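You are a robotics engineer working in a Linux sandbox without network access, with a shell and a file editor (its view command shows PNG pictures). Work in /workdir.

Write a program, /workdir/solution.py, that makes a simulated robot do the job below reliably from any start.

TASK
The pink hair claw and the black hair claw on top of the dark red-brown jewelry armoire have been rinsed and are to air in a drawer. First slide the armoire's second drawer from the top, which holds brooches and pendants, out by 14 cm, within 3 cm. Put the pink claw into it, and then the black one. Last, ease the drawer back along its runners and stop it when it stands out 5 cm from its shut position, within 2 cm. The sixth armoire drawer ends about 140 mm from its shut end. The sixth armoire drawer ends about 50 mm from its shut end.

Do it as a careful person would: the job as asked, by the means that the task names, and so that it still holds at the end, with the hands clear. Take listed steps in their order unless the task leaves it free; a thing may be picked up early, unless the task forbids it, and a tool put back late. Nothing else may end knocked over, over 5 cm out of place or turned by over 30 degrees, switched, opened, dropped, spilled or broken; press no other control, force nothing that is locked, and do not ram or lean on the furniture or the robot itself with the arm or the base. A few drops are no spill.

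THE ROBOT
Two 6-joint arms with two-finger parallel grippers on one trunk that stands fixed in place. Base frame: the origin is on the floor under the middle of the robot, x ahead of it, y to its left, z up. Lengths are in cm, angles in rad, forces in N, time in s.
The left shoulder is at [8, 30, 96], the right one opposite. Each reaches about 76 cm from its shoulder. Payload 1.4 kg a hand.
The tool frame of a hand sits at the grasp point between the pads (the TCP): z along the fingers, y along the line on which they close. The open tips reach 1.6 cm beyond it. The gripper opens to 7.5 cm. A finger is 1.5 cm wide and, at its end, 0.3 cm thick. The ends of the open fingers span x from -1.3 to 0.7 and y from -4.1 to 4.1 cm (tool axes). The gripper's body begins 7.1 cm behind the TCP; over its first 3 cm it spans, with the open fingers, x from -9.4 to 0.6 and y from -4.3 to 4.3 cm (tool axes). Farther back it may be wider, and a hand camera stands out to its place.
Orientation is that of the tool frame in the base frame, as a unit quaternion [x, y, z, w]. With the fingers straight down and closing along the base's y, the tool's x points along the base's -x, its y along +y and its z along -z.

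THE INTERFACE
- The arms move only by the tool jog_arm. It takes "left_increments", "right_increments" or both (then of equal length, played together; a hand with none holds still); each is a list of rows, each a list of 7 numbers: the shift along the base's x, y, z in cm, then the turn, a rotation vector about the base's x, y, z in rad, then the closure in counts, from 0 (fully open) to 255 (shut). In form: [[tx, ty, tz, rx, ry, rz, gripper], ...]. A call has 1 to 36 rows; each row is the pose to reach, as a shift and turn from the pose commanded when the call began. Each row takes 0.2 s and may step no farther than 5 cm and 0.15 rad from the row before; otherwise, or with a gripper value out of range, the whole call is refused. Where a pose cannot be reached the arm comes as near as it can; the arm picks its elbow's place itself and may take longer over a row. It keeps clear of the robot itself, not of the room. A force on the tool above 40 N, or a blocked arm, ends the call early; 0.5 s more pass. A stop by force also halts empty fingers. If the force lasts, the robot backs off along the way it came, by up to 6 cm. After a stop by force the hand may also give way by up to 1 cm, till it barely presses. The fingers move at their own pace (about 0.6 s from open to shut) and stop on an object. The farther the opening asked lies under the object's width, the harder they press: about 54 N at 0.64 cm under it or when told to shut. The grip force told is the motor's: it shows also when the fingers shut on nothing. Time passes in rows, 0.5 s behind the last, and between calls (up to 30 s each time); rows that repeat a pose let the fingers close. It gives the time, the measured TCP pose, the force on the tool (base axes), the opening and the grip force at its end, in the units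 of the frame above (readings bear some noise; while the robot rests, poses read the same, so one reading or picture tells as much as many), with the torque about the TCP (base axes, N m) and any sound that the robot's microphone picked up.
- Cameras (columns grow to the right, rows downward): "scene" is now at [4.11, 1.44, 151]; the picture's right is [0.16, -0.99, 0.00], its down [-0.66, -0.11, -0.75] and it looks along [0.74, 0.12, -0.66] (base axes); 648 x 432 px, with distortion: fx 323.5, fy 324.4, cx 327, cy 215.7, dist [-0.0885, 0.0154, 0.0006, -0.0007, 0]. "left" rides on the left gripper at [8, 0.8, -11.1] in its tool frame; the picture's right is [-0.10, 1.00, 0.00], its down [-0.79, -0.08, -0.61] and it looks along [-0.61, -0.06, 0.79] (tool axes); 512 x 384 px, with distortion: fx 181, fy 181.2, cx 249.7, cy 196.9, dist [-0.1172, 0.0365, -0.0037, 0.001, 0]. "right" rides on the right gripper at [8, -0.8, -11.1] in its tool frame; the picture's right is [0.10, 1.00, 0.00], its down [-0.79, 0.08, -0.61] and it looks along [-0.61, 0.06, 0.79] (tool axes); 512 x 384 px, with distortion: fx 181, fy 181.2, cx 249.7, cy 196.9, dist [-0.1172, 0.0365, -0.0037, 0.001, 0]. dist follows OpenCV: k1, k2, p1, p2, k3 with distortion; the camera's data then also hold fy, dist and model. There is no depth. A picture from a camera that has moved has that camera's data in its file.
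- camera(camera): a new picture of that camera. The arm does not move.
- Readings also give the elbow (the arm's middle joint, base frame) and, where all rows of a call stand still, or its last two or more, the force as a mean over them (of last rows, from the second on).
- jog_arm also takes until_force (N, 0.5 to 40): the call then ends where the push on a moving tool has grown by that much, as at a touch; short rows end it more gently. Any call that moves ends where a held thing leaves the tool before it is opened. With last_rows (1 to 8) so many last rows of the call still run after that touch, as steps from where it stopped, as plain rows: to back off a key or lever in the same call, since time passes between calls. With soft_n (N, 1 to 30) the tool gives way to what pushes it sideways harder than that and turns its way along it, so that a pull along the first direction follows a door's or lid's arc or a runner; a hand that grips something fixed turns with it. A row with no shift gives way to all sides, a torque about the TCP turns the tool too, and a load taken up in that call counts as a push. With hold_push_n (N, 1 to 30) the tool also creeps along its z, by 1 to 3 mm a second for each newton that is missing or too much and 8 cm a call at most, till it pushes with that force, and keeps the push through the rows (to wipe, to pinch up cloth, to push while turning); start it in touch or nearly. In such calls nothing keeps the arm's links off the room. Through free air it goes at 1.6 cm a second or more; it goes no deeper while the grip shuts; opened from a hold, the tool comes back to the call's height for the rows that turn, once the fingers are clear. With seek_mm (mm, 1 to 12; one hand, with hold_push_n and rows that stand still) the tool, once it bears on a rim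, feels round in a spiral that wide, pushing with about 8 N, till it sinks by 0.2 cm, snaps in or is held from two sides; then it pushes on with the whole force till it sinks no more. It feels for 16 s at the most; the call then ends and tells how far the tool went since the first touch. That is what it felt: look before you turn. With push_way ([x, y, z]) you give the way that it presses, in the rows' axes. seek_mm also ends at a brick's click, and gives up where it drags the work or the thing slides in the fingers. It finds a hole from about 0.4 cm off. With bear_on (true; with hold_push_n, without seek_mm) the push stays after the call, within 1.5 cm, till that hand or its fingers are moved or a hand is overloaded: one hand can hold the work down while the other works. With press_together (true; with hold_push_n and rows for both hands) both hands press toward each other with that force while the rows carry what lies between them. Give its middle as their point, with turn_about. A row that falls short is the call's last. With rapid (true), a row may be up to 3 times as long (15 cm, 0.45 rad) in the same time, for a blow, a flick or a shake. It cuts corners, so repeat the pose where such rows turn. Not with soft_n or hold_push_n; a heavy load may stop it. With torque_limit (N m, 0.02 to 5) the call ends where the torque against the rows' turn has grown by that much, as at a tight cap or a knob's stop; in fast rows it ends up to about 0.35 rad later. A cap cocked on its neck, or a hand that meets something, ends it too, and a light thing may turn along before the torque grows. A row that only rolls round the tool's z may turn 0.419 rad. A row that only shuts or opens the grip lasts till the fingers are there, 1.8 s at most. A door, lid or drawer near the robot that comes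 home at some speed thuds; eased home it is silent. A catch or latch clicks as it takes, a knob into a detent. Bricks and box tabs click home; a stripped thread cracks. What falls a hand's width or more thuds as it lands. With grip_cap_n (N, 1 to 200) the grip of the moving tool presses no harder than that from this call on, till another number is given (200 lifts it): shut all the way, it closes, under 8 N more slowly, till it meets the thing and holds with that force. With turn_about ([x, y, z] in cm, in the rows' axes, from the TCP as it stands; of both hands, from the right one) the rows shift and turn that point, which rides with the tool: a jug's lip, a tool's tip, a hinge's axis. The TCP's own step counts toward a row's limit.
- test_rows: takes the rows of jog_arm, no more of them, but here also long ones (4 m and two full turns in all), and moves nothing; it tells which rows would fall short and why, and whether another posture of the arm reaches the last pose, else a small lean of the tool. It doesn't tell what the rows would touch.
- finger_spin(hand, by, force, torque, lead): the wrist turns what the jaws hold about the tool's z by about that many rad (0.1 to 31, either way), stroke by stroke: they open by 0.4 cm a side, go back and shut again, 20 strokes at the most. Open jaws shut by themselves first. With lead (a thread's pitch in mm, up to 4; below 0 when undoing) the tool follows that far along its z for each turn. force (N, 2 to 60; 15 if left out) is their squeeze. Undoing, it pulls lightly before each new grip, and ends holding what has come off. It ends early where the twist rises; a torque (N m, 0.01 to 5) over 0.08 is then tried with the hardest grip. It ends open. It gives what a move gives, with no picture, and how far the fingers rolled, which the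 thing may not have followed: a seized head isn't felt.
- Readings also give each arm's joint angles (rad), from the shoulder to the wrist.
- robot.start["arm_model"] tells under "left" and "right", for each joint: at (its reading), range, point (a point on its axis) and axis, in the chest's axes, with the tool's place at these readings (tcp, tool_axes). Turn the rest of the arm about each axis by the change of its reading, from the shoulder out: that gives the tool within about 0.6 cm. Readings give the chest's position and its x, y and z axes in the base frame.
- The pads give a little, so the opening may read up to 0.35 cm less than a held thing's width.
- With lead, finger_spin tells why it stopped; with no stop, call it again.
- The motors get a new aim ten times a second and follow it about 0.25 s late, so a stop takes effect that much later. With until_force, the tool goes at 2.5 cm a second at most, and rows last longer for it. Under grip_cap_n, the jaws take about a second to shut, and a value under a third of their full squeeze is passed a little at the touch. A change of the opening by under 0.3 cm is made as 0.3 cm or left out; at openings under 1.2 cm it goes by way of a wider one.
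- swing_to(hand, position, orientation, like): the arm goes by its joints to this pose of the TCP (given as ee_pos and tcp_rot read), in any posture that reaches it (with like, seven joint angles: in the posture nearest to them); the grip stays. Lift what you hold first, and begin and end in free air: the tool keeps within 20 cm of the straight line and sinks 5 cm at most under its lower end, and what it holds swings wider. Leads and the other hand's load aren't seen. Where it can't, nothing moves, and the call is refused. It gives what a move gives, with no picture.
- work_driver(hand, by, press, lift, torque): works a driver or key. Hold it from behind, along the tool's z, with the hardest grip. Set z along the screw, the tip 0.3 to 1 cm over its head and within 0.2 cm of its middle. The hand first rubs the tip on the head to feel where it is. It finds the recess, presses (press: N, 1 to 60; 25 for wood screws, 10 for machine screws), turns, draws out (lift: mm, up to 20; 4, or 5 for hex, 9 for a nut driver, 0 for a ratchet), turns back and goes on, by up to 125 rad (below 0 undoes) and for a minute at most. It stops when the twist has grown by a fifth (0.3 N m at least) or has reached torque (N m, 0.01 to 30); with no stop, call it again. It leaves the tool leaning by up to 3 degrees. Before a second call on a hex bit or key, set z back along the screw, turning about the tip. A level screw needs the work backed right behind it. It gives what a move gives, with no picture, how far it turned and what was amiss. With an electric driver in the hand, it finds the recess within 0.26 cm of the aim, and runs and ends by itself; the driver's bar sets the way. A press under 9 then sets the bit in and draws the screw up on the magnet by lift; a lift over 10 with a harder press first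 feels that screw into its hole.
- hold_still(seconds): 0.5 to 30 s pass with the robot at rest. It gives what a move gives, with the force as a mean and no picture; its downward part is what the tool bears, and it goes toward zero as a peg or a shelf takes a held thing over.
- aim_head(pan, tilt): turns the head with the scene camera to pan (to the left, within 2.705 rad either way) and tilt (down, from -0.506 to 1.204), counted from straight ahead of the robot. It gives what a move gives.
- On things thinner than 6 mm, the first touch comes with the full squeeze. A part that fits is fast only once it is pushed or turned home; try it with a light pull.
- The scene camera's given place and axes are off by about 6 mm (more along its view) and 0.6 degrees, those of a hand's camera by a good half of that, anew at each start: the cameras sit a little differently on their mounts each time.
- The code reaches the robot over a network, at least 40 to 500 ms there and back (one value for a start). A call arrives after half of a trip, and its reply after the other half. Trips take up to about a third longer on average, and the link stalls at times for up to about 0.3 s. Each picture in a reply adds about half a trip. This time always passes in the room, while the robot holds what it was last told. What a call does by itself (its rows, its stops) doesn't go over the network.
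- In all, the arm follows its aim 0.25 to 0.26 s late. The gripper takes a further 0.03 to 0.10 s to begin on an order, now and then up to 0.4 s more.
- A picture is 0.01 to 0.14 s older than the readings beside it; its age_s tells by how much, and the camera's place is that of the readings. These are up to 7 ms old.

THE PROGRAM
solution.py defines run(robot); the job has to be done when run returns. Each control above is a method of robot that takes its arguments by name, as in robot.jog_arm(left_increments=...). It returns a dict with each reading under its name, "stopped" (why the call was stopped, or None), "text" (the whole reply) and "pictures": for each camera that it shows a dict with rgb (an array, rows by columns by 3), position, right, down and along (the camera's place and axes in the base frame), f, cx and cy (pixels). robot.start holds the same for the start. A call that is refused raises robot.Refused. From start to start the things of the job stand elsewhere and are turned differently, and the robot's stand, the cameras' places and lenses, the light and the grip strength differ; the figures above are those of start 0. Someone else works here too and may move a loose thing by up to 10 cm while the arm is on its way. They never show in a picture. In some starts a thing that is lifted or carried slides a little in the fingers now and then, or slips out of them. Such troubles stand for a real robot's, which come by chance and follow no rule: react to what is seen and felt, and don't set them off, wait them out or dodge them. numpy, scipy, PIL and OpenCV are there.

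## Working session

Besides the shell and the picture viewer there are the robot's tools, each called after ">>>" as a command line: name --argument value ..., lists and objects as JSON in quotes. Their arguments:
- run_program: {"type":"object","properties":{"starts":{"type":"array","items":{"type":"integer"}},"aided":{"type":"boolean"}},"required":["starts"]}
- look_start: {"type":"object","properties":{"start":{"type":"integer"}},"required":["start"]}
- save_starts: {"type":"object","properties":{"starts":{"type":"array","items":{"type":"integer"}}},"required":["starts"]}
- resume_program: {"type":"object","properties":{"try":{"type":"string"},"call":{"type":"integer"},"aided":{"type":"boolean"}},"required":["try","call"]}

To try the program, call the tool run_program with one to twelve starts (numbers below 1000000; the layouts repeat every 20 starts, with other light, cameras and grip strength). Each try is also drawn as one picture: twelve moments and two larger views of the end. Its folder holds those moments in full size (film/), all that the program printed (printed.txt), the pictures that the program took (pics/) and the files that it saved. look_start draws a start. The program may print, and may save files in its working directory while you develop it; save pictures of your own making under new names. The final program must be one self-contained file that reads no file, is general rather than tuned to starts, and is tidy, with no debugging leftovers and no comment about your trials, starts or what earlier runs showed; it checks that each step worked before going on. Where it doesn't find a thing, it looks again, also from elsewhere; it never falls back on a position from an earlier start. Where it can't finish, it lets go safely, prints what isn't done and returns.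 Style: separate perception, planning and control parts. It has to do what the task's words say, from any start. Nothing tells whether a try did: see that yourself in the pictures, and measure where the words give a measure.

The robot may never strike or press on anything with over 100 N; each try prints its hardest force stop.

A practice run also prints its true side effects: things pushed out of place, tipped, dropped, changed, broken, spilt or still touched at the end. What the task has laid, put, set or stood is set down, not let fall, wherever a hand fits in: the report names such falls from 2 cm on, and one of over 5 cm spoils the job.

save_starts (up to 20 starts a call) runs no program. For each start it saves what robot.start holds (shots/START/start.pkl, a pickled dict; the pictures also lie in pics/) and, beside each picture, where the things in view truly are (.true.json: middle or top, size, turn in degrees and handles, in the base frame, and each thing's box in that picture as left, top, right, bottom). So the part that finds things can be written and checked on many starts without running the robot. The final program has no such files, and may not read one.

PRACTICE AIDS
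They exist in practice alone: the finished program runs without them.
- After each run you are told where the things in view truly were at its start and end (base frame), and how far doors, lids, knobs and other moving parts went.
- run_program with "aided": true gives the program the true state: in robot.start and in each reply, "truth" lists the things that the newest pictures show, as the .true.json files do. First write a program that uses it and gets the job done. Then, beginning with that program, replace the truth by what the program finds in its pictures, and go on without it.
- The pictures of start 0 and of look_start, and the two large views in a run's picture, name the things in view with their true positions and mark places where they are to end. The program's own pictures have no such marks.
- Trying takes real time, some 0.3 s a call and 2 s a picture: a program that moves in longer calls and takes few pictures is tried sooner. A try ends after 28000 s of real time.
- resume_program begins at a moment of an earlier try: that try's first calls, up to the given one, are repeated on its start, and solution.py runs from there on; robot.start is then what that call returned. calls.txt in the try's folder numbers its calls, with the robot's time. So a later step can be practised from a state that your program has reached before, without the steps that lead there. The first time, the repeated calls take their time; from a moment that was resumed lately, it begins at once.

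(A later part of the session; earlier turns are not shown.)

```bash
cd /workdir; cat src/40_vision.py src/44_claws.py src/46_locator.py
```

```text
# ---------------------------------------------------------------- perception

class View:
    """A picture with its lens, and the camera's pose as the robot reads it."""
    BINS = 8

    def __init__(self, picture):
        self.rgb = np.asarray(picture["rgb"], np.float32)
        self.size = np.array(self.rgb.shape[1::-1])
        axes = np.column_stack([picture[name] for name in ("right", "down", "along")])
        self.read_pose = Pose(turn(turn_vector(axes)), np.array(picture["position"], float))
        self.focal = np.array([picture["f"], picture.get("fy", picture["f"])])
        self.centre = np.array([picture["cx"], picture["cy"]])
        self.lens = np.array(picture.get("dist", np.zeros(5)), float)
        self.pose = None
        self.hidden = np.zeros(self.rgb.shape[:2], np.uint8)
        smooth = np.log(cv2.GaussianBlur(self.rgb, (0, 0), 0.6) + 10)
        self.light = smooth.mean(-1)
        self.red = smooth[..., 0] - smooth[..., 1]
        self.blue = smooth[..., 2] - smooth[..., 1]
        self.strength = self._edge_strength()

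    def _edge_strength(self):
        """For each direction, how clearly an edge with that normal shows (0 to 1)."""
        y, x = np.mgrid[-5:6, -5:6]
        maps = []
        for angle in np.arange(self.BINS) * np.pi / self.BINS:
            across, along = x * np.cos(angle) + y * np.sin(angle), y * np.cos(angle) - x * np.sin(angle)
            kernel = across * np.exp(-across ** 2 / 1.1 - along ** 2 / 9)
            kernel = (kernel / np.sum(kernel * across)).astype(np.float32)
            slope = np.hypot(cv2.filter2D(self.light, -1, kernel) / 0.07,
                             cv2.filter2D(self.red, -1, kernel) / 0.04)
            maps.append(slope / (1 + slope))
        return np.array(maps)

    def project(self, points, pose=None):
        """Pixels of the points; those far off the view's axis land outside the picture."""
        pose = pose or self.pose
        local = (points - pose.p[..., None, :]) @ pose.R
        flat = local[..., :2] / np.maximum(local[..., 2:], 0.05)
        flat *= np.minimum(1, 2.6 / np.maximum(np.linalg.norm(flat, axis=-1, keepdims=True), 1e-9))
        x, y = flat[..., 0], flat[..., 1]
        k1, k2, p1, p2, k3 = self.lens
        r2 = x * x + y * y
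        gain = 1 + r2 * (k1 + r2 * (k2 + r2 * k3))
        bent = np.stack([x * gain + 2 * p1 * x * y + p2 * (r2 + 2 * x * x),
                         y * gain + p1 * (r2 + 2 * y * y) + 2 * p2 * x * y], -1)
        return bent * self.focal + self.centre

    def shows(self, pixels, border=3):
        """Which pixels lie in the picture and are not hidden by the robot."""
        column, row = np.moveaxis(np.clip(pixels, 0, self.size - 1).round().astype(int), -1, 0)
        inside = np.all((pixels >= border) & (pixels < self.size - border), -1)
        return inside & (self.hidden[row, column] == 0)

    def region(self, outline):
        """The pixels within a closed polyline."""
        mask = np.zeros_like(self.hidden)
        cv2.fillPoly(mask, [self.project(resample(outline, 0.5)[0]).round().astype(np.int32)], 1)
        return mask > 0

    def hull(self, corners):
        """The pixels that a small convex body covers."""
        mask = np.zeros_like(self.hidden)
        cv2.fillConvexPoly(mask, cv2.convexHull(self.project(corners).round().astype(np.int32)), 1)
        return mask > 0

    def hide(self, hulls, pose, margin):
        """Mark convex bodies, widened by a margin in pixels, as hiding what is behind them."""
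        for corners in hulls:
            outline = cv2.convexHull(self.project(corners, pose).round().astype(np.int32))
            cv2.fillConvexPoly(self.hidden, outline, 1)
            cv2.polylines(self.hidden, [outline], True, 1, 2 * margin + 1)


def sample(image, pixels):
    """Interpolated values of an image at an (n, m, 2) array of pixels."""
    return cv2.remap(image, pixels.astype(np.float32), None, cv2.INTER_LINEAR,
                     borderMode=cv2.BORDER_REPLICATE)


def sight_is_blocked(eye, points, boxes):
    rays = (points - eye)[:, None, :]
    cuts = (boxes[:, None] - eye).transpose(2, 1, 0, 3) / np.where(np.abs(rays) < 1e-9, 1e-9, rays)
    enter, leave = cuts.min(0).max(-1), cuts.max(0).min(-1)
    return np.any((enter < leave) & (enter < 1) & (leave > 0), -1)


@dataclass
class Fit:
    """A camera's pose and the drawer's opening, with their covariance (shift, turn, opening)."""
    pose: Pose
    opening: float
    cover: np.ndarray
    support: float = 0.0
    count: int = 0

    def nudged(self, step):
        return replace(self, pose=self.pose.nudged(step), opening=self.opening + step[6])

    def step_to(self, other):
        return np.r_[self.pose.step_to(other.pose), other.opening - self.opening]


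class EdgeFitter:
    """Finds a camera's pose by laying a model's edges on those of its picture."""
    SPACING = 4

    def __init__(self, view, edges, blockers=None):
        self.view, self.edges, self.blockers = view, edges, blockers
        self.random = np.random.default_rng(0)
        self.stack = view.strength.reshape(-1, view.size[0])

    def _lay_out(self, fit):
        """Pixels and normals of the visible edge points, and how the pixels move with the fit."""
        edges, view = self.edges, self.view
        points = edges.points + np.outer(edges.slides, OUT) * fit.opening
        graze = unit(np.cross(points - fit.pose.p, edges.tangents))
        points = points + graze * (edges.radius * np.sign(dot(graze, edges.outward)))[:, None]
        pixels = view.project(points, fit.pose)
        run = view.project(points + 0.01 * edges.tangents, fit.pose) - pixels
        length = np.cumsum(np.linalg.norm(run, axis=1)) * Edges.STEP / 0.01
        seen = view.shows(pixels) & (np.diff(length // self.SPACING, prepend=0) > 0)
        if self.blockers:
            seen[seen] = ~sight_is_blocked(fit.pose.p, points[seen], self.blockers(fit.opening))
        points, pixels, run = points[seen], pixels[seen], unit(run[seen])
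        moved = view.project(points, fit.pose.nudged(1e-4 * np.eye(6)))
        slid = view.project(points + 1e-4 * np.outer(edges.slides[seen], OUT), fit.pose)
        motion = (np.concatenate([moved, slid[None]]) - pixels) / 1e-4
        return pixels, np.c_[-run[:, 1], run[:, 0]], motion

    def _look_up(self, stack, pixels, normals):
        bins = np.round(np.arctan2(normals[:, 1], normals[:, 0]) / np.pi * View.BINS) % View.BINS
        pixels = np.clip(pixels, 0, self.view.size - 1) + np.outer(bins, (0, self.view.size[1]))
        return sample(stack, pixels)

    def _contrast(self, blur):
        """Edge strength, blurred, above that of its surroundings."""
        maps = [cv2.GaussianBlur(m, (0, 0), blur) - cv2.blur(m, (int(6 * blur) + 9,) * 2)
                for m in self.view.strength]
        return (np.array(maps) * (self.view.hidden == 0)).reshape(self.stack.shape)

    def _search(self, prior, keep=4):
        """Some distinct rough fits, from random trials that narrow in on the best."""
        pixels, normals, motion = self._lay_out(prior)
        stride = max(1, len(pixels) // 200)
        pixels, normals, motion = pixels[::stride], normals[::stride], motion[:, ::stride]
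        motion = np.tensordot(np.linalg.cholesky(prior.cover).T, motion, 1).astype(np.float32)
        sway = motion.reshape(7, -1) @ motion.reshape(7, -1).T / len(pixels)

        def rate(trials, stack):
            shown = self._look_up(stack, pixels + np.tensordot(trials, motion, 1), normals)
            return shown.mean(1) - 0.0015 * dot(trials, trials)

        stacks = {blur: self._contrast(blur) for blur in (3.0, 1.8, 1.0)}
        trials = self.random.normal(0, 1.15, (12000, 7))
        scores = rate(trials, stacks[3.0])
        found = []
        for _ in range(keep):
            best = trials[np.argmax(scores)]
            scores[dot((trials - best) @ sway, trials - best) < 7 ** 2] = -np.inf
            for blur in (3.0, 3.0, 1.8, 1.8, 1.0):
                spread = np.linalg.cholesky(np.linalg.inv(sway / (0.7 * blur) ** 2 + 2 * np.eye(7)))
                near = best + self.random.normal(size=(600, 7)) @ spread.T
                best = near[np.argsort(rate(near, stacks[blur]))[-12:]].mean(0)
            found.append(prior.nudged(np.linalg.cholesky(prior.cover) @ best))
        return found, stacks[1.0]

    def _settle(self, fit, prior):
        """Pull each edge point to the nearest clear edge, by robust least squares."""
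        trust = np.linalg.inv(prior.cover)
        offsets = np.arange(-4, 4.01, 0.25)
        for reach in (2.5, 2.0, 1.6, 1.3, 1.0, 1.0):
            pixels, normals, motion = self._lay_out(fit)
            if len(pixels) < 20:
                return replace(prior, support=0.0, count=0)
            profiles = self._look_up(self.stack, pixels + offsets[:, None, None] * normals, normals)
            peaks = (profiles >= np.roll(profiles, 1, 0)) & (profiles >= np.roll(profiles, -1, 0))
            peaks[[0, -1]] = False
            pull = peaks * profiles ** 2 * np.exp(-0.5 * (offsets[:, None] / reach) ** 2)
            misses, weights = offsets[pull.argmax(0)], pull.max(0)
            slopes = dot(motion, normals).T
            information = slopes.T @ (slopes * weights[:, None])
            step = np.linalg.solve(information + trust,
                                   slopes.T @ (weights * misses) + trust @ fit.step_to(prior))
            fit = fit.nudged(step)
        return replace(fit, cover=np.linalg.inv(information / 4 + trust),
                       support=float(np.mean(weights > 0.12)), count=len(pixels))

    def fit(self, prior):
        if len(self._lay_out(prior)[0]) < 20:
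            return replace(prior, support=0.0, count=0)
        guesses, contrast = self._search(prior)

        def merit(fit):
            if not fit.count:
                return -np.inf
            pixels, normals, _ = self._lay_out(fit)
            off = prior.step_to(fit)
            return (self._look_up(contrast, pixels[None], normals).mean()
                    - 0.0015 * off @ np.linalg.solve(prior.cover, off))

        return max((self._settle(guess, prior) for guess in guesses), key=merit)


def pivot_cover(lever, shift, spin):
    """Covariance of a pose that may shift, and turn about a point `lever` away from it."""
    spread = np.eye(6)
    spread[:3, 3:] = np.cross(np.eye(3), -np.asarray(lever)).T
    return spread @ np.diag(np.r_[np.ones(3) * shift, np.ones(3) * spin] ** 2) @ spread.T


def with_opening(cover, opening_doubt):
    full = np.eye(7) * opening_doubt ** 2
    full[:6, :6] = cover
    return full


def rough_armoire_poses(view, count=3):
    """Likely poses of the armoire in the base frame, from its red top as seen from the head."""
    xs, ys = np.arange(0.0, 140), np.arange(-120.0, 120)
    plane = lattice(xs, ys, [TOP_Z])
    pixels = view.project(plane, view.read_pose).reshape(len(xs), len(ys), 2)
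    wood = ramp(view.red - np.median(view.red), 0.25, 0.45) * ramp(view.light - np.median(view.light), -0.75, -0.45)
    chart = sample(wood.astype(np.float32), pixels) * view.shows(pixels)
    middle = np.r_[(RIM.min(0) + RIM.max(0)) / 2, TOP_Z]
    in_reach = np.linalg.norm(plane[:, :2], axis=1) < 105
    found = []
    for yaw in np.radians(np.arange(90, 271, 3)):
        spin = turn(yaw * UP)
        shape = np.zeros((81, 81), np.float32)
        outline = (lid_outline() - middle[:2]) @ spin[:2, :2].T + 40
        cv2.fillPoly(shape, [outline[:, ::-1].round().astype(np.int32)], 1)
        border = cv2.dilate(shape, np.ones((9, 9))) - shape
        scores = cv2.filter2D(chart, -1, shape / shape.sum() - border / border.sum()).ravel()
        scores *= in_reach & (unit(plane * [1, 1, 0]) @ spin[:, 0] < -0.5)
        found.append((scores.max(), level_pose(plane[scores.argmax()] - spin @ middle, yaw)))
    poses = []
    for score, pose in sorted(found, key=lambda pair: -pair[0]):
        if score > 0.3 and all(np.linalg.norm(pose.step_to(other) * [1, 1, 1, 30, 30, 30]) > 6 for other in poses):
            poses.append(pose)
    return poses[:count]


class ClawFinder:
    """Finds claws on a level surface by laying their outline on maps of evidence for each colour.

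    Evidence runs from -0.4 (something else) to 0.6 (the claw); `known` marks where it counts."""
    PIXELS_PER_CM = 12
    ENOUGH_MATCH = {"pink": 0.6, "black": 0.45}
    REST_ODDS = {"upright": 1.0, "on its side": 0.85, "upside down": 0.75}

    def __init__(self, view, low, high, evidence, known):
        self.view, self.low, self.high = view, np.array(low), np.array(high)
        self.maps = {colour: (np.dstack([values - 0.4, np.ones_like(values)]) * known[colour][..., None])
                     .astype(np.float32) for colour, values in evidence.items()}

    def _cover(self, colour, poses):
        """For each pose, within the claw's outline: the summed evidence, the known area, the area."""
        view = self.view
        pixels = view.project(poses.carry(np.vstack([*CLAW_BARS, *CLAW_WINGS, *CLAW_TEETH])))
        corner = np.clip(pixels.min((0, 1)), -50, view.size).astype(int) - 4
        size = np.clip(pixels.max((0, 1)), corner + 1, view.size + 50).astype(int) - corner + 8
        scale = view.focal[0] / max(3.0, (poses.p.mean(0) - view.pose.p) @ view.pose.R[:, 2])
        zoom = self.PIXELS_PER_CM / scale
        patch = cv2.warpAffine(self.maps[colour], np.c_[np.eye(2), -corner] * zoom, (size * zoom).astype(int))
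        results = []
        for points in ((pixels - corner) * zoom).round().astype(np.int32):
            mask = np.zeros(patch.shape[:2], np.uint8)
            for slab in points[:32].reshape(4, 8, 2):
                cv2.fillConvexPoly(mask, cv2.convexHull(slab), 1)
            cv2.polylines(mask, points[32:].reshape(-1, 4, 2), False, 1, int(TOOTH_THICKNESS * self.PIXELS_PER_CM))
            results.append(np.r_[cv2.mean(patch, mask)[:2], 1] * max(1, cv2.countNonZero(mask)))
        return np.transpose(results) / self.PIXELS_PER_CM ** 2

    def _rated(self, colour, claw):
        (total,), (known,), (area,) = self._cover(colour, claw.pose[None])
        return replace(claw, match=total / max(known, 0.5 * area) / 0.6, shown=known / area), total

    def _fit(self, colour, spot, rest):
        def cost(rows):
            return -self._cover(colour, level_pose(spot + rows * [1, 1, 0], rows[:, 2]) @ CLAW_RESTS[rest])[0]

        half_turns = 1 if rest in ("upright", "upside down") else 2
        best, _ = minimise(cost, (-2.5, -2.5, -0.4), (2.5, 2.5, half_turns * np.pi + 0.4), 70, 9)
        return self._rated(colour, Claw(spot + best * [1, 1, 0], best[2], rest))

    def _likely_spots(self, colour, count):
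        us, vs = (np.arange(low - 5, high + 5, 0.5) for low, high in zip(self.low[:2], self.high[:2]))
        places = lattice(us, vs, [self.low[2]]).reshape(len(us), len(vs), 3)
        pixels = self.view.project(places + 1.6 * UP)
        chart = sample(self.maps[colour], pixels)[..., 0] * self.view.shows(pixels)
        chart = cv2.GaussianBlur(chart, (0, 0), 2.5) - 0.3 * cv2.GaussianBlur(chart + 0.4, (0, 0), 9)
        chart[np.any((places < self.low) | (places > self.high), -1)] = -1
        for _ in range(count):
            row, column = np.unravel_index(chart.argmax(), chart.shape)
            if chart[row, column] > -0.05:
                yield places[row, column]
            cv2.circle(chart, (int(column), int(row)), 12, -1, -1)

    def find(self, colour):
        """The claw of that colour, or None if it doesn't show on the surface."""
        found = []
        for spot in self._likely_spots(colour, 2):
            fits = [self._fit(colour, spot, rest) for rest in self.REST_ODDS]
            note("   rests", [(f[0].rest[-5:], round(f[1], 1), round(f[0].match, 2)) for f in fits])  # dev
            found.append(max(fits, key=lambda fit: fit[1] * abs(fit[0].match) * self.REST_ODDS[fit[0].rest])[0])
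        best = max(found, key=lambda claw: claw.match, default=None)
        note("  found", colour, [(c.spot.round(1), round(c.yaw, 2), c.rest, round(c.match, 2), round(c.shown, 2)) for c in found])  # dev
        return best if best and best.match > self.ENOUGH_MATCH[colour] else None

    def refine(self, colour, claw, reach):
        """The claw, moved by up to `reach` cm (also in height) to where this view has it."""
        sight = unit(claw.spot + CLAW_MIDDLE - self.view.pose.p)

        def cost(rows):
            poses = level_pose(claw.spot + rows[:, :3], claw.yaw + rows[:, 3]) @ CLAW_RESTS[claw.rest]
            doubt = 0.02 * dot(rows[:, :2], rows[:, :2]) + 0.12 * (rows[:, :3] @ sight) ** 2 + 0.2 * rows[:, 3] ** 2
            return doubt * (1.6 / reach) ** 2 + 0.1 * rows[:, 2] ** 2 - self._cover(colour, poses)[0] / area

        area = self._cover(colour, claw.pose[None])[2, 0]
        bounds = np.array([reach, reach, 1.0, 0.25 * reach])
        best, _ = minimise(cost, -bounds, bounds, 60, 10, [np.zeros(4)])
        return self._rated(colour, Claw(claw.spot + best[:3], claw.yaw + best[3], claw.rest))[0]


class TopFinder(ClawFinder):
    """Finds claws against the red wood of the top.  Where little wood shows, `wood` gives its colour."""

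    def __init__(self, view, wood=None):
        on_top = view.region(np.c_[RIM, np.full(len(RIM), TOP_Z)])
        unhidden = view.hidden == 0
        channels = np.stack([view.light, view.red, view.blue], -1)
        bare = on_top & unhidden & (view.red > 0.35)
        self.wood = np.median(channels[bare], 0) if wood is None or bare.sum() > 200 else wood
        light, red, blue = np.moveaxis(channels - self.wood, -1, 0)
        pink = ramp(blue + 0.38 * red, 0.08, 0.2) * ramp(light, -1.2, -0.6)
        dark = ramp(-red - 0.35 * light, 0.17, 0.47) * (1 - pink) * ramp(blue, -0.1, 0.05)
        glare = ramp(-red, 0.38, 0.5) * ramp(blue, 0.05, 0.15)
        black = np.where(on_top, np.maximum(dark, 0.7 * glare), 0.8 * dark)
        telling = on_top | (dark < 0.4)
        if view.pose.p[2] < TOP_Z + 15:  # from low down, claws stand against what lies behind the top
            rim = resample(np.c_[RIM, np.full(len(RIM), TOP_Z)], 1.0)[0]
            telling |= view.hull(np.vstack([rim, rim + 5 * UP]))
        super().__init__(view, (-36, -22, TOP_Z), (-1.5, 22, TOP_Z), {"pink": pink, "black": black},
                         {"pink": unhidden, "black": unhidden & telling})


class TrayFinder(ClawFinder):
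    """Finds claws and trinkets against the pink velvet of the open drawer."""
    ENOUGH_MATCH = {"pink": 0.5, "black": 0.4}
    REST_ODDS = {**ClawFinder.REST_ODDS, "on its end": 0.75, "leaning": 0.75}

    def __init__(self, view, opening):
        front, rim_z = opening + FRONT_BACK, FRONTS[DRAWER][1]
        mouth = lattice((FRONT_MIDDLE, front), (-TRAY_HALF, TRAY_HALF), [rim_z])[[0, 1, 3, 2, 0]]
        lid = np.c_[lid_outline(), np.full(len(RIM), RIM_Z)]
        inside = view.region(mouth) & ~view.region(lid) & ~view.hull(lattice(*np.transpose(TOP_KNOB_BOX)))
        inside &= view.hidden == 0
        smooth = np.log(cv2.GaussianBlur(view.rgb, (0, 0), 0.9) + 3)
        channels = np.dstack([view.light, smooth[..., ::2] - smooth[..., 1:2]])
        light, red, blue = np.moveaxis(channels - (np.median(channels[inside], 0) if inside.any() else 0), -1, 0)
        claw_pixels = 2 * int(4 * view.focal[0] / max(10.0, view.pose.p[2] - TRAY_Z)) + 1
        velvet_light = cv2.medianBlur(np.uint8(np.clip(128 + 40 * light * inside, 0, 255)), claw_pixels) / 40 - 3.2
        shade = np.minimum(velvet_light - light, 0.9)
        pink = ramp(blue, 0.015, 0.06) * ramp(blue, 0.26, 0.18) * ramp(np.abs(red), 0.3, 0.2) * ramp(light, -1.1, -0.7)
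        black = ramp(0.2 * shade - red, 0.11, 0.27) * ramp(np.abs(blue), 0.25, 0.15) * ramp(shade, -0.4, 0)
        self.odd = inside & (np.hypot(red, blue) > 0.18) & (light > -1.0)
        super().__init__(view, (-7, 1.5 - TRAY_HALF, TRAY_Z), (front - 1.5, TRAY_HALF - 1.5, TRAY_Z),
                         {"pink": pink, "black": black}, {"pink": inside, "black": inside})

    def trinkets(self):
        """Places (u, v) on the drawer's floor that something other than velvet takes up."""
        us, vs = np.arange(self.low[0], self.high[0] + 1.5, 0.3), np.arange(self.low[1], self.high[1], 0.3)
        places = lattice(us, vs, [TRAY_Z + 0.4]).reshape(len(us), len(vs), 3)
        pixels = self.view.project(places)
        chart = (sample(self.odd.astype(np.uint8), pixels) > 0) & self.view.shows(pixels)
        return places[cv2.morphologyEx(chart.astype(np.uint8), cv2.MORPH_OPEN, np.ones((3, 3))) > 0, :2]


class Locator:
    """Keeps track of where the armoire stands and of how far the joints are off their readings.

    The state is the armoire's x, y and yaw in the base frame, then six offsets for each arm."""
    OFFSET_DOUBT = np.array([0.02, 0.025, 0.03, 0.04, 0.04, 0.04])
    ENOUGH_SUPPORT = 0.5

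    def __init__(self, start):
        self.edges = armoire_edges()
        self.models = {side: ArmModel(side, start) for side in SIDES}
        self.slots = {side: np.arange(6) + 3 + 6 * index for index, side in enumerate(SIDES)}
        self.state = np.zeros(15)
        self.cover = np.diag(np.r_[0.9, 0.9, 0.01, self.OFFSET_DOUBT, self.OFFSET_DOUBT] ** 2)
        self.last_joints = {}
        self.read_mounts, self.mounts = {}, {}
        for side in SIDES:
            view = View(start["pictures"][side])
            self.read_mounts[side] = read_tool(start, side).inverse() @ view.read_pose
            prior = Fit(self.read_mounts[side], 0.0, with_opening(pivot_cover((0, 0, 0), 0.3, 0.005), 0.01))
            fit = EdgeFitter(view, open_gripper_edges(side)).fit(prior)
            self.mounts[side] = fit.pose if fit.support > self.ENOUGH_SUPPORT else prior.pose
            note("mount", side, prior.step_to(fit)[:3], fit.support)  # dev

    def base(self, state=None):
        """The robot's base frame as seen from the armoire."""
        x, y, yaw = (self.state if state is None else state)[:3]
        return level_pose((x, y, 0), yaw).inverse()

    def arm(self, side, state=None):
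        state = self.state if state is None else state
        return Arm(side, self.models[side], self.base(state), state[self.slots[side]])

    def scene_view(self, picture, tools):
        """A view from the head, with the arms (at these poses of the tools) marked as hiding things."""
        view = View(picture)
        cube = lattice(*[(-5, 5)] * 3)
        for side, model in self.models.items():
            tool = tools[side]
            joints = model.forward(model.inverse(tool)[0])[1]
            links = [np.vstack([a + cube, b + cube]) for a, b in zip(joints[:-1], joints[1:])]
            hand = [tool.carry(hull) for hull in hand_hulls(FULL_GAP)]
            view.hide(links + hand + [tool.carry(self.mounts[side].p + cube / 3)], view.read_pose, 6)
        return view

    def discover(self, view):
        """Search a view from the head for the armoire.  Tells whether it was found."""
        fitter, fits = EdgeFitter(view, self.edges, sight_blockers), []
        for rough in rough_armoire_poses(view):
            camera = rough.inverse() @ view.read_pose
            cover = pivot_cover((-18, 0, TOP_Z) - camera.p, (1.8, 1.8, 0.8), (0.014, 0.014, 0.06))
            fits.append(fitter.fit(Fit(camera, 0.0, with_opening(cover, 0.3))))
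        note("discover", [(round(fit.support, 2), fit.count) for fit in fits])  # dev
        fit = max(fits, key=lambda fit: fit.support, default=None)
        if not fit or fit.support < self.ENOUGH_SUPPORT + 0.1:
            return False
        view.pose = fit.pose
        found = view.read_pose @ fit.pose.inverse()
        self.state[:3] = *found.carry([(0, 0, 95)])[0, :2], heading_of(found.R[:, 0])
        return True

    def fit_scene_view(self, view, opening, doubt):
        """Place a view from the head.  Gives the drawer's opening, or None if the armoire doesn't show."""
        camera = self.base() @ view.read_pose
        cover = pivot_cover((0, 0, 0), 0.6, 0.008) + pivot_cover((0, 0, 95) - camera.p, 0.6, 0.005)
        fit = EdgeFitter(view, self.edges, sight_blockers).fit(Fit(camera, opening, with_opening(cover, doubt)))
        note("scene", fit.support, fit.count, "opening", fit.opening, np.sqrt(fit.cover[6, 6]))  # dev
        keep("scene", view, fit)  # dev
        view.pose = fit.pose
        return fit.opening if fit.support > self.ENOUGH_SUPPORT else None

    def hand_view(self, picture, side, gap, held=None):
        view = View(picture)
        hulls = hand_hulls(gap) + ([held.carry(CLAW_CORNERS)] if held else [])
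        view.hide(hulls, self.mounts[side], 3)
        return view

    def fit_hand_view(self, view, side, opening, doubt):
        """Place a view from a hand and learn from it.  Gives the drawer's opening, or None."""
        q = self.models[side].inverse(view.read_pose @ self.read_mounts[side].inverse())[0]
        slots = self.slots[side]
        travel = np.abs(q - self.last_joints.get(side, q))
        self.cover[slots, slots] += 0.003 ** 2 + (0.016 * np.tanh(np.linalg.norm(travel) / 0.5)) ** 2
        self.last_joints[side] = q

        def camera(state):
            return self.arm(side, state).forward(q)[0] @ self.mounts[side]

        expected = camera(self.state)
        slopes = np.array([expected.step_to(camera(self.state + 1e-4 * step)) for step in np.eye(15)]).T / 1e-4
        cover = slopes @ self.cover @ slopes.T + pivot_cover((0, 0, 0), 0.05, 0.001)
        fit = EdgeFitter(view, self.edges, sight_blockers).fit(Fit(expected, opening, with_opening(cover, doubt)))
        keep(side, view, fit, q=q, state=self.state.copy())  # dev
        before = self.arm(side).forward(q)[0]  # dev
        if fit.support < self.ENOUGH_SUPPORT or fit.count < 40:
            note("hand fit refused", fit.support, fit.count)  # dev
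            view.pose = expected
            return None
        gain = self.cover @ slopes.T @ np.linalg.inv(cover)
        self.state += gain @ expected.step_to(fit.pose)
        self.cover -= gain @ (cover - fit.cover[:6, :6]) @ gain.T
        view.pose = camera(self.state)
        note("hand", side, fit.support, fit.count, "tcp moved", before.step_to(self.arm(side).forward(q)[0]) * [1, 1, 1, 57, 57, 57], "opening", fit.opening, "dq", self.state[slots] * 57.3)  # dev
        return fit.opening
```

```bash
cd /workdir; cat src/50_planning.py src/60_control.py
```

```text
# ------------------------------------------------------------------ planning

@dataclass
class World:
    """What is known of the things' places, in the armoire's frame.  The trinkets are points
    on the drawer's floor, given as they lie when it is shut."""
    opening: float = 0.0
    claws: dict = field(default_factory=dict)
    trinkets: KDTree = field(default_factory=lambda: KDTree(np.zeros((0, 2))))
    robot_base: Pose = None

    def without(self, colour):
        return replace(self, claws={name: claw for name, claw in self.claws.items() if name != colour})

    def boxes(self):
        """The obstacles, as rows of centre, half sizes and yaw."""
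        def row(corners, frame):
            low, high = np.min(corners, 0), np.max(corners, 0)
            return [*frame.carry([(low + high) / 2])[0], *(high - low) / 2, heading_of(frame.R[:, 0])]

        rows = [row(box, level_pose((0, 0, 0), 0)) for box in solid_boxes(self.opening) + ROOM_BOXES]
        rows += [row(box, self.robot_base) for box in TRUNK_BOXES]
        for claw in self.claws.values():
            rows += [row(CLAW_RESTS[claw.rest].carry(part), level_pose(claw.spot, claw.yaw))
                     for part in CLAW_PARTS]
        return np.array(rows, np.float32)

    def trinket_room(self, points):
        """For each set of points, the least level distance of its low ones to the trinkets (3 at most)."""
        distances, _ = self.trinkets.query(points[..., :2] - (self.opening, 0), distance_upper_bound=3)
        return np.minimum(distances + np.maximum(points[..., 2] - TRAY_Z - 2.2, 0), 3).min(-1)

    def support(self, places):
        """How far places lie inside the area, seen from above, of the top and the open drawer."""
        u, v = places[..., 0], np.abs(places[..., 1])
        over_top = np.minimum(-2.5 - u, 21.0 - v)
        return np.maximum(over_top, np.minimum(self.opening + FRONT_BACK - u, TRAY_HALF - v))


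def clearance(centres, radii, boxes):
    """For each set of balls, its least distance to the boxes (negative inside; 6 at most)."""
    x, y, z = np.ascontiguousarray(np.moveaxis(centres, -1, 0), np.float32)
    radii = radii.astype(np.float32)
    least = np.full(x.shape, 6, np.float32)
    for cx, cy, cz, hx, hy, hz, yaw in boxes:
        a, b = x - cx, y - cy
        if yaw:
            a, b = a * np.cos(yaw) + b * np.sin(yaw), b * np.cos(yaw) - a * np.sin(yaw)
        a, b, c = np.abs(a) - hx, np.abs(b) - hy, np.abs(z - cz) - hz
        outside = np.sqrt(np.maximum(a, 0) ** 2 + np.maximum(b, 0) ** 2 + np.maximum(c, 0) ** 2)
        np.minimum(least, outside + np.minimum(np.maximum(np.maximum(a, b), c), 0) - radii, out=least)
    return least.min(-1)


def lack(value, wanted, scale):
    """The cost of falling short of a wanted value."""
    return (np.maximum(wanted - value, 0) / scale) ** 2


def strain(room, slack, wanted_room):
    """The cost of passing close to things or to the limits of the joints."""
    return lack(room, wanted_room, 0.45) + lack(room, 0.2, 0.08) + lack(slack, 0.12, 0.05) + lack(slack, 0.03, 0.008)


@dataclass
class Body:
    """An arm with its gripper at one opening, and with what it holds, as balls."""
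    arm: Arm
    balls: np.ndarray

    @staticmethod
    def of(arm, gap, held=None):
        balls = hand_balls(arm.side, gap)
        if held:
            balls = np.vstack([balls, np.c_[held.carry(CLAW_SKIN), np.zeros(len(CLAW_SKIN))]])
        return Body(arm, balls)

    def room(self, q, boxes, tool=None):
        """Clearance at these joint angles; a tool pose that is out of reach may be given too."""
        reached, skeleton = self.arm.forward(q)
        centres = np.concatenate([(tool or reached).carry(self.balls[:, :3]), arm_ball_centres(skeleton)], -2)
        return clearance(centres, np.r_[self.balls[:, 3], ARM_RADII], boxes)

    def check(self, tool, boxes):
        """Clearance and joint slack at these poses of the tool."""
        q, slack = self.arm.inverse(tool)
        return self.room(q, boxes, tool), slack


@dataclass
class Stroke:
    """A straight move of the tool to a pose, from `way` away of it, with the fingers `gap` apart.
    `row` holds the figures that it was laid out from."""
    arm: Arm
    pose: Pose
    way: np.ndarray
    gap: float
    cost: float = 0.0
    room: float = 0.0
    slack: float = 0.0
    row: np.ndarray = None

    @property
    def feasible(self):
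        return self.room > 0.1 and self.slack > 0.02

    def along(self, shares):
        """The tool's poses at these shares of the way out; the shares make the first axis."""
        return self.pose.shifted(np.multiply.outer(shares, self.way))


def best_stroke(lay_out, low, high, trials=240, rounds=12, like=None):
    """The stroke of least cost among those that lay_out makes of rows between the bounds.
    The search takes in the surroundings of an earlier stroke, if one is given."""
    seeds = []
    if like:
        scatter = np.random.default_rng(0).normal(0, 0.03, (trials // 4, len(low)))
        seeds = [like.row, np.clip(like.row + scatter * np.subtract(high, low), low, high)]
    row, _ = minimise(lambda rows: lay_out(rows).cost, low, high, trials, rounds, seeds)
    many = lay_out(row[None])
    return Stroke(many.arm, many.pose[0], many.way[0], many.gap,
                  float(many.cost[0]), float(many.room[0]), float(many.slack[0]), row)


def way_back(R, slant):
    """A direction back from the fingertips that keeps to the plane of the pads."""
    return R[..., 0] * np.sin(slant)[..., None] - R[..., 2] * np.cos(slant)[..., None]


FINGERS_DOWN = np.diag([-1.0, 1.0, -1.0])
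FINGERS_TO_FRONT = np.array([[0.0, 0, -1], [0, -1, 0], [-1, 0, 0]])
KNOB_GAP = 4.4
KNOB_RETREAT = 0.75
LIFT = 3.0
RELEASE_HEIGHT = 0.3


def leaning_tool(heading, pitch, roll=0.0):
    """Orientations with the fingers pitched from straight down toward a heading."""
    level = turn(np.multiply.outer(heading, UP))
    return level @ turn(np.multiply.outer(roll, OUT)) @ turn(np.multiply.outer(-pitch, ALONG)) @ FINGERS_DOWN


def plan_knob_grip(arm, world, goal):
    """How to take the drawer's knob so that it can be slid to the opening `goal`."""
    body, gripping = Body.of(arm, KNOB_GAP), Body.of(arm, KNOB_WIDTH)
    knob = np.array([KNOB_U + world.opening, 0, KNOB_HEIGHTS[DRAWER]])
    slide = (goal - world.opening) * OUT
    before, after = world.boxes(), replace(world, opening=goal).boxes()
    tips = gripping.balls[gripping.balls[:, 2] > 0, :3]

    def lay_out(rows):
        roll, skew, pitch = rows.T
        R = turn(np.outer(roll, OUT)) @ turn(np.outer(skew, UP)) @ turn(np.outer(pitch, ALONG)) @ FINGERS_TO_FRONT
        lead = -((tips - [-0.5, 0, 0]) @ np.swapaxes(R, 1, 2))[..., 0].min(-1) + 0.15
        depth = (lead - (KNOB_U - PLATE_U) + 0.25) / -R[:, 0, 2]
        pose = Pose(R, knob + 0.5 * R[..., 0] - depth[:, None] * R[..., 2])
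        stroke = Stroke(arm, pose, -9 * R[..., 2], KNOB_GAP)
        coming, going = stroke.along([0, 0.5, 1]), stroke.along([0, 0.4, KNOB_RETREAT]).shifted(slide)
        room, slack = np.minimum(body.check(coming, before), body.check(going, after)).min(1)
        slack = np.minimum(slack, arm.inverse(pose.shifted(slide / 2))[1])
        cost = (strain(room, slack, 1.5) + lack(slack, 0.3, 0.3) + (skew / 0.15) ** 2 + (pitch / 0.6) ** 2
                + lack(1.7 - depth, 1.0, 0.15) + 0.3 * np.sin(roll) ** 2)
        return replace(stroke, cost=cost, room=room, slack=slack)

    return best_stroke(lay_out, (-np.pi, -0.4, -1.0), (np.pi, 0.4, 1.0))


def plan_look(arm, mount, world, corners, eye):
    """A pose from which the hand's camera, near the place `eye`, has the corners in the part of its
    picture that the gripper leaves free."""
    body, boxes = Body.of(arm, FULL_GAP), world.boxes()
    ahead = heading_of(eye - arm.base.p)

    def lay_out(rows):
        R = leaning_tool(ahead + rows[:, 3], rows[:, 4], rows[:, 5])
        pose = Pose(R, eye + rows[:, :3] - R @ mount.p)
        seen = (pose @ mount).inverse().carry(corners)
        right, down = np.arctan2(seen[..., 0], seen[..., 2]), np.arctan2(seen[..., 1], seen[..., 2])
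        framing = lack(-np.abs(right), -0.85, 0.1) + lack(down, -0.75, 0.05) + lack(-down, 0.1, 0.15)
        room, slack = body.check(pose, boxes)
        cost = strain(room, slack, 3.5) + framing.sum(1) + np.sum((rows[:, :3] / (2.0, 6.0, 5.0)) ** 2, 1)
        return Stroke(arm, pose, 0 * pose.p, FULL_GAP, cost, room, slack)

    return best_stroke(lay_out, (-8, -12, -6, -1.3, -0.6, -0.5), (8, 12, 10, 1.3, 1.2, 0.5), 150, 14)


def plan_tray_look(arm, mount, world):
    front = world.opening + FRONT_BACK
    floor = lattice((-3, front), (-TRAY_HALF, TRAY_HALF), [TRAY_Z + 1])
    return plan_look(arm, mount, world, floor, np.array([front, 0, 108.0]))


def plan_top_look(arm, mount, world):
    return plan_look(arm, mount, world, lattice((-22, -3), (-20, 20), [TOP_Z]), np.array([10.0, 0, 126.0]))


def bite(points):
    """How far points, given in the tool's frame, lie within the outline of the pads."""
    x, z = points[..., 0], points[..., 2]
    return np.minimum(np.minimum(0.35 - x, 1.7 - z), 0.8 * (x + 1.2) + 0.6 * (1.6 - z))


def plan_claw_grip(arm, world, colour, grip, like=None):
    """How to take a claw by a grip."""
    claw, boxes = world.claws[colour], world.without(colour).boxes()
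    contacts = claw.pose.carry(grip.contacts)
    corners = claw.pose.carry(CLAW_CORNERS[CLAW_CORNERS[:, 2] > grip.floor])
    middle = claw.pose.carry([CLAW_MIDDLE])
    heading = grip.heading(claw)
    gap, reach, rise = FULL_GAP, 6.5, 2.5
    if claw.in_tray:
        gap, reach, rise = min(FULL_GAP, max(grip.width + 2.2, 6.0)), 9.0, 7.0
    balls = hand_balls(arm.side, gap)
    fingers, body = balls[balls[:, 2] > -3], Body(arm, balls[balls[:, 2] <= -3])
    tips = fingers[fingers[:, 2] > 1, :3]

    def lay_out(rows):
        skew, roll, pitch, ahead, height, slant = rows.T
        R = leaning_tool(heading + skew, pitch, roll)
        pad = contacts.mean(0) + ahead[:, None] * turn(np.outer(heading + skew, UP))[..., 0] + np.outer(height, UP)
        pad += R[..., 1] * dot(contacts.mean(0) - pad, R[..., 1])[:, None]
        pose = Pose(R, pad + 0.6 * R[..., 0])
        stroke = Stroke(arm, pose, reach * way_back(R, slant), gap)
        path = pose.shifted(np.stack([0 * stroke.way, 0.5 * stroke.way, stroke.way, 0 * stroke.way + LIFT * UP]))
        room, slack = body.check(path, boxes)
        room = np.minimum(room, clearance(path.carry(fingers[:, :3]), fingers[:, 3], boxes[1:])).min(0)
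        slack = (slack + [[0], [0], [0], [0.04]]).min(0)
        skim = (pose.carry(fingers[:, :3])[..., 2] - fingers[:, 3]).min(-1) - claw.spot[2]
        skim -= grip.floor - (grip.floor > 0) * np.abs(R[:, 2, 1]) * (gap - grip.width) / 2
        local = pose.inverse()
        lever = np.linalg.norm((local.carry(contacts) - local.carry(middle))[..., ::2], axis=-1)
        depth = (bite(local.carry(contacts)) - 0.1 * (lever - lever.min(-1, keepdims=True))).max(-1)
        play = gap / 2 - np.abs(local.carry(corners)[..., 1]).max(-1)
        cost = (strain(room, slack, 1.3) + lack(skim, 0.65, 0.15) + lack(depth, 0.9, 0.25) + lack(depth, 0.3, 0.05)
                + lack(play, 1.3, 0.45) + (skew / 0.2) ** 2 + (roll / 0.15) ** 2 + (ahead / 2.0) ** 2
                + (slant / 0.7) ** 2 + (pitch / 1.0) ** 4 + lack(stroke.way[:, 2], rise, 2.0)
                + lack(world.trinket_room(pose.carry(tips)), 1.0, 0.4) + grip.cost)
        return replace(stroke, cost=cost, room=np.min([room, skim, depth, play], 0), slack=slack)

    return best_stroke(lay_out, (-0.6, -0.45, -0.6, -3.0, -1.0, -1.0), (0.6, 0.45, 1.65, 3.0, 2.0, 0.6), like=like)


def may_reach(arm, claw, grip):
    """A quick test of whether a grip is worth planning."""
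    skew, pitch = lattice((-0.35, 0, 0.35), np.linspace(-0.4, 1.6, 11)).T
    R = leaning_tool(grip.heading(claw) + skew, pitch)
    return arm.inverse(Pose(R, claw.pose.carry(grip.contacts).mean(0) - R[..., 2]))[1].max() > -0.05


def plan_set_down(arm, world, held, width, carried, like=None):
    """How to set down in the drawer a claw that has the pose `held` in the tool's frame.
    It stands as it stood while the tool has the orientation `carried`, or one turned about z.
    The first claw keeps to one side, to leave room for the second."""
    gap = min(FULL_GAP, width + 1.4)
    body, boxes = Body.of(arm, gap, held), world.boxes()
    middle = held.carry([CLAW_MIDDLE])[0]
    low_parts = np.vstack([held.carry(CLAW_SKIN), body.balls[body.balls[:, 2] > 1, :3]])
    heading = heading_of(-arm.base.p) - heading_of(carried[:, 1]) + np.pi / 2
    first = not any(claw.in_tray for claw in world.claws.values())

    def lay_out(rows):
        yaw, lean_u, lean_v, u, v, slant = rows.T
        R = turn(np.c_[lean_u, lean_v, 0 * u]) @ turn(np.outer(heading + yaw, UP)) @ carried
        lowest = (low_parts @ R[:, 2].T).min(0)
        pose = Pose(R, np.c_[u, v, TRAY_Z + RELEASE_HEIGHT - lowest] - R @ middle * [1, 1, 0])
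        way = way_back(R, slant)
        way *= 9.0 / np.maximum(way[:, 2:], 0.6)
        stroke = Stroke(arm, pose, way, gap)
        room, slack = np.min(body.check(stroke.along([0, 0.25, 0.5, 0.75, 1]), boxes), 1)
        centre = pose.p + R @ middle
        roll = dot(np.c_[lean_u, lean_v], (R @ held.R[:, 0])[:, :2])
        cost = (strain(room, slack, 1.6) + (lean_u ** 2 + lean_v ** 2) / 0.3 ** 2 + (slant / 1.5) ** 2
                + lack(TRAY_Z + 2.6, centre[:, 2], 0.35) + lack(way[:, 2], 9, 1.0)
                + lack(world.trinket_room(pose.carry(low_parts)), 1.2, 0.45) + first * lack(np.abs(v), 4.5, 2.5)
                + lack(world.support(centre + way), 3.5, 1.2) + lack(0.2, np.abs(roll), 0.12))
        return replace(stroke, cost=cost, room=room, slack=slack)

    reach = (world.opening + FRONT_BACK - 1.5, TRAY_HALF - 2.5)
    return best_stroke(lay_out, (-np.pi, -1, -1, -4, -reach[1], -1.0), (np.pi, 1, 1, *reach, 0.6), 300, 16, like)


@dataclass
class Transfer:
    """How to move a claw: the grip on it, the stroke to take it and the stroke to set it down."""
    colour: str
    grip: Grip
    take: Stroke
    put: Stroke


def plan_transfer(arms, world, colour, failed=()):
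    """The best way to set a claw down in the drawer, or None.  Those that have failed count less."""
    claw = world.claws[colour]
    options = []
    for arm in arms:
        for grip in GRIPS[claw.rest]:
            too_fine = grip.floor > 0 and claw.in_tray and claw.match < 0.85
            if not too_fine and may_reach(arm, claw, grip):
                take = plan_claw_grip(arm, world, colour, grip)
                failures = sum(plan.grip is grip and plan.take.arm.side == arm.side for plan in failed)
                options.append((take.cost + 4 * failures, grip, take))
    best, least = None, np.inf
    for cost, grip, take in sorted(options, key=lambda option: option[0]):
        if take.feasible and cost + 1.5 < least:
            held = take.pose.inverse() @ claw.pose
            put = plan_set_down(take.arm, world.without(colour), held, grip.width, take.pose.R)
            if put.feasible and cost + put.cost < least:
                best, least = Transfer(colour, grip, take, put), cost + put.cost
                note("  option", grip.axis, grip.flipped, grip.width, describe(take), describe(put))  # dev
    return best


def plan_route(body, start, end, world, carrying=False):
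    """Joint angles from start to end round the obstacles, and the least clearance on the way.
    What is carried stays low, and over the top or the drawer."""
    boxes = world.boxes()
    ends = body.room(np.array([start, end]), boxes)

    def paths(rows, count):
        share = np.linspace(0, 1, count)[:, None]
        bulges = np.pad(rows.reshape(-1, 2, 4), ((0, 0), (0, 0), (0, 2)))
        q = start + share * (end - start) + np.sin(np.pi * share * (1, 2)) @ bulges
        return np.clip(q, *(body.arm.model.limits + (0.02, -0.02)).T)

    def cost(rows):
        q = paths(rows, 18)
        places = body.arm.forward(q)[0].p
        gone = np.linalg.norm(places - places[:, :1], axis=-1), np.linalg.norm(places - places[:, -1:], axis=-1)
        wanted = np.minimum(np.minimum(ends[0] + 0.3 * gone[0], ends[1] + 0.3 * gone[1]), 2.2 if carrying else 3.5)
        slack = body.arm.model.slack(q)
        total = lack(body.room(q, boxes), wanted, 0.3) + lack(slack, np.minimum(slack[:, [0, -1]].min(), 0.1), 0.02)
        if carrying:
            total += lack(world.support(places), 3.0, 2.0) + lack(TOP_Z + 5, places[..., 2], 3.0)
        return total.mean(1) + 3 * dot(rows, rows)

    best = np.zeros(8)
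    if cost(best[None])[0] > 0.05:
        reach = np.array([0.5, 0.9, 0.9, 0.9, 0.25, 0.4, 0.4, 0.4])
        near = np.random.default_rng(0).normal(0, 0.2, (100, 8)) * reach
        best, _ = minimise(cost, -reach, reach, 80, 14, [best, near])
    q = paths(best[None], 60)[0]
    return q, float(np.min(body.room(q, boxes) - min(ends.min(), 0)))


# ------------------------------------------------------------------- control

class Trouble(Exception):
    """A step can't be done."""


class Hand:
    """Moves one arm; poses are those of the true tool in the armoire's frame."""
    MOST_ROWS = 36

    def __init__(self, robot, side, locator):
        self.robot, self.side, self.locator = robot, side, locator
        self.readings = robot.start
        self.closure = 0

    @property
    def arm(self):
        return self.locator.arm(self.side)

    @property
    def joints(self):
        return self.arm.model.inverse(read_tool(self.readings, self.side))[0]

    @property
    def pose(self):
        return self.arm.forward(self.joints)[0]

    @property
    def gap(self):
        return self.readings[self.side + "_finger_gap"]

    @property
    def holds(self):
        return self.closure == 255 and self.gap > 0.5 and self.readings[self.side + "_finger_force"] > 3

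    def miss(self, goal):
        return float(np.linalg.norm(goal.p - self.pose.p))

    def _jog(self, steps, **options):
        """Play rows of steps from the commanded pose.  Tells whether all of them were played."""
        rows = [[*map(float, step), self.closure] for step in steps]
        self.readings = self.robot.jog_arm(**{self.side + "_increments": rows}, **options)
        trace(self, rows, options)  # dev
        return not self.readings["stopped"] and "out of reach" not in self.readings["text"]

    def follow(self, path, speed, **options):
        """Go along a path of joint angles at `speed` cm a row, starting and stopping gently."""
        model = self.arm.model
        poses = model.forward(path)[0]
        legs = poses[:-1].step_to(poses[1:])
        effort = np.max([np.linalg.norm(legs[:, :3], axis=1) / speed,
                         np.linalg.norm(legs[:, 3:], axis=1) / min(0.11, 0.045 * speed)], 0)
        marks = np.r_[0, np.cumsum(effort + 1e-9)]
        count = int(marks[-1]) + 3
        pace = np.minimum(np.minimum(np.arange(count) + 1, count - np.arange(count)), 3.0)
        at = np.cumsum(pace) * marks[-1] / pace.sum()
        aims = model.forward(np.column_stack([np.interp(at, marks, angles) for angles in path.T]))[0]
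        origin = poses[0]
        for first in range(0, count, self.MOST_ROWS):
            batch = aims[first:first + self.MOST_ROWS]
            if not self._jog(origin.step_to(batch), **options):
                return False
            origin = batch[-1]
        return True

    def go_straight(self, goal, speed, **options):
        here = self.pose
        line = here.nudged(np.outer(np.linspace(0, 1, 12), here.step_to(goal)))
        return self.follow(self.arm.inverse(line)[0], speed, **options)

    def go_by(self, shift, speed, **options):
        return self.go_straight(self.pose.shifted(shift), speed, **options)

    def settle(self, goal, within):
        """Make up for what the soft joints have left the tool short of a goal."""
        for _ in range(3):
            miss = self.pose.step_to(goal)
            if np.linalg.norm(miss * [1, 1, 1, 6, 6, 6]) < within:
                break
            if not self.go_straight(self.pose.nudged(0.8 * miss), 1.0):
                return False
        return True

    def feel_to(self, goal):
        """Go straight to a goal, and stop at a touch.  Tells whether it got there untouched.
        The joints' friction can read like a touch, so a stop far from the goal is tried more firmly."""
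        for force in (14, 28):
            if self.go_straight(goal, 0.6, until_force=force):
                return True
            if self.miss(goal) < 1.0 or (self.closure == 255 and not self.holds):
                break
        return False

    def open_to(self, gap):
        self.closure = round(255 * (1 - gap / FULL_GAP))
        self._jog(np.zeros((2, 6)))

    def shut(self, force):
        self.closure = 255
        self._jog(np.zeros((6, 6)), grip_cap_n=force)
```

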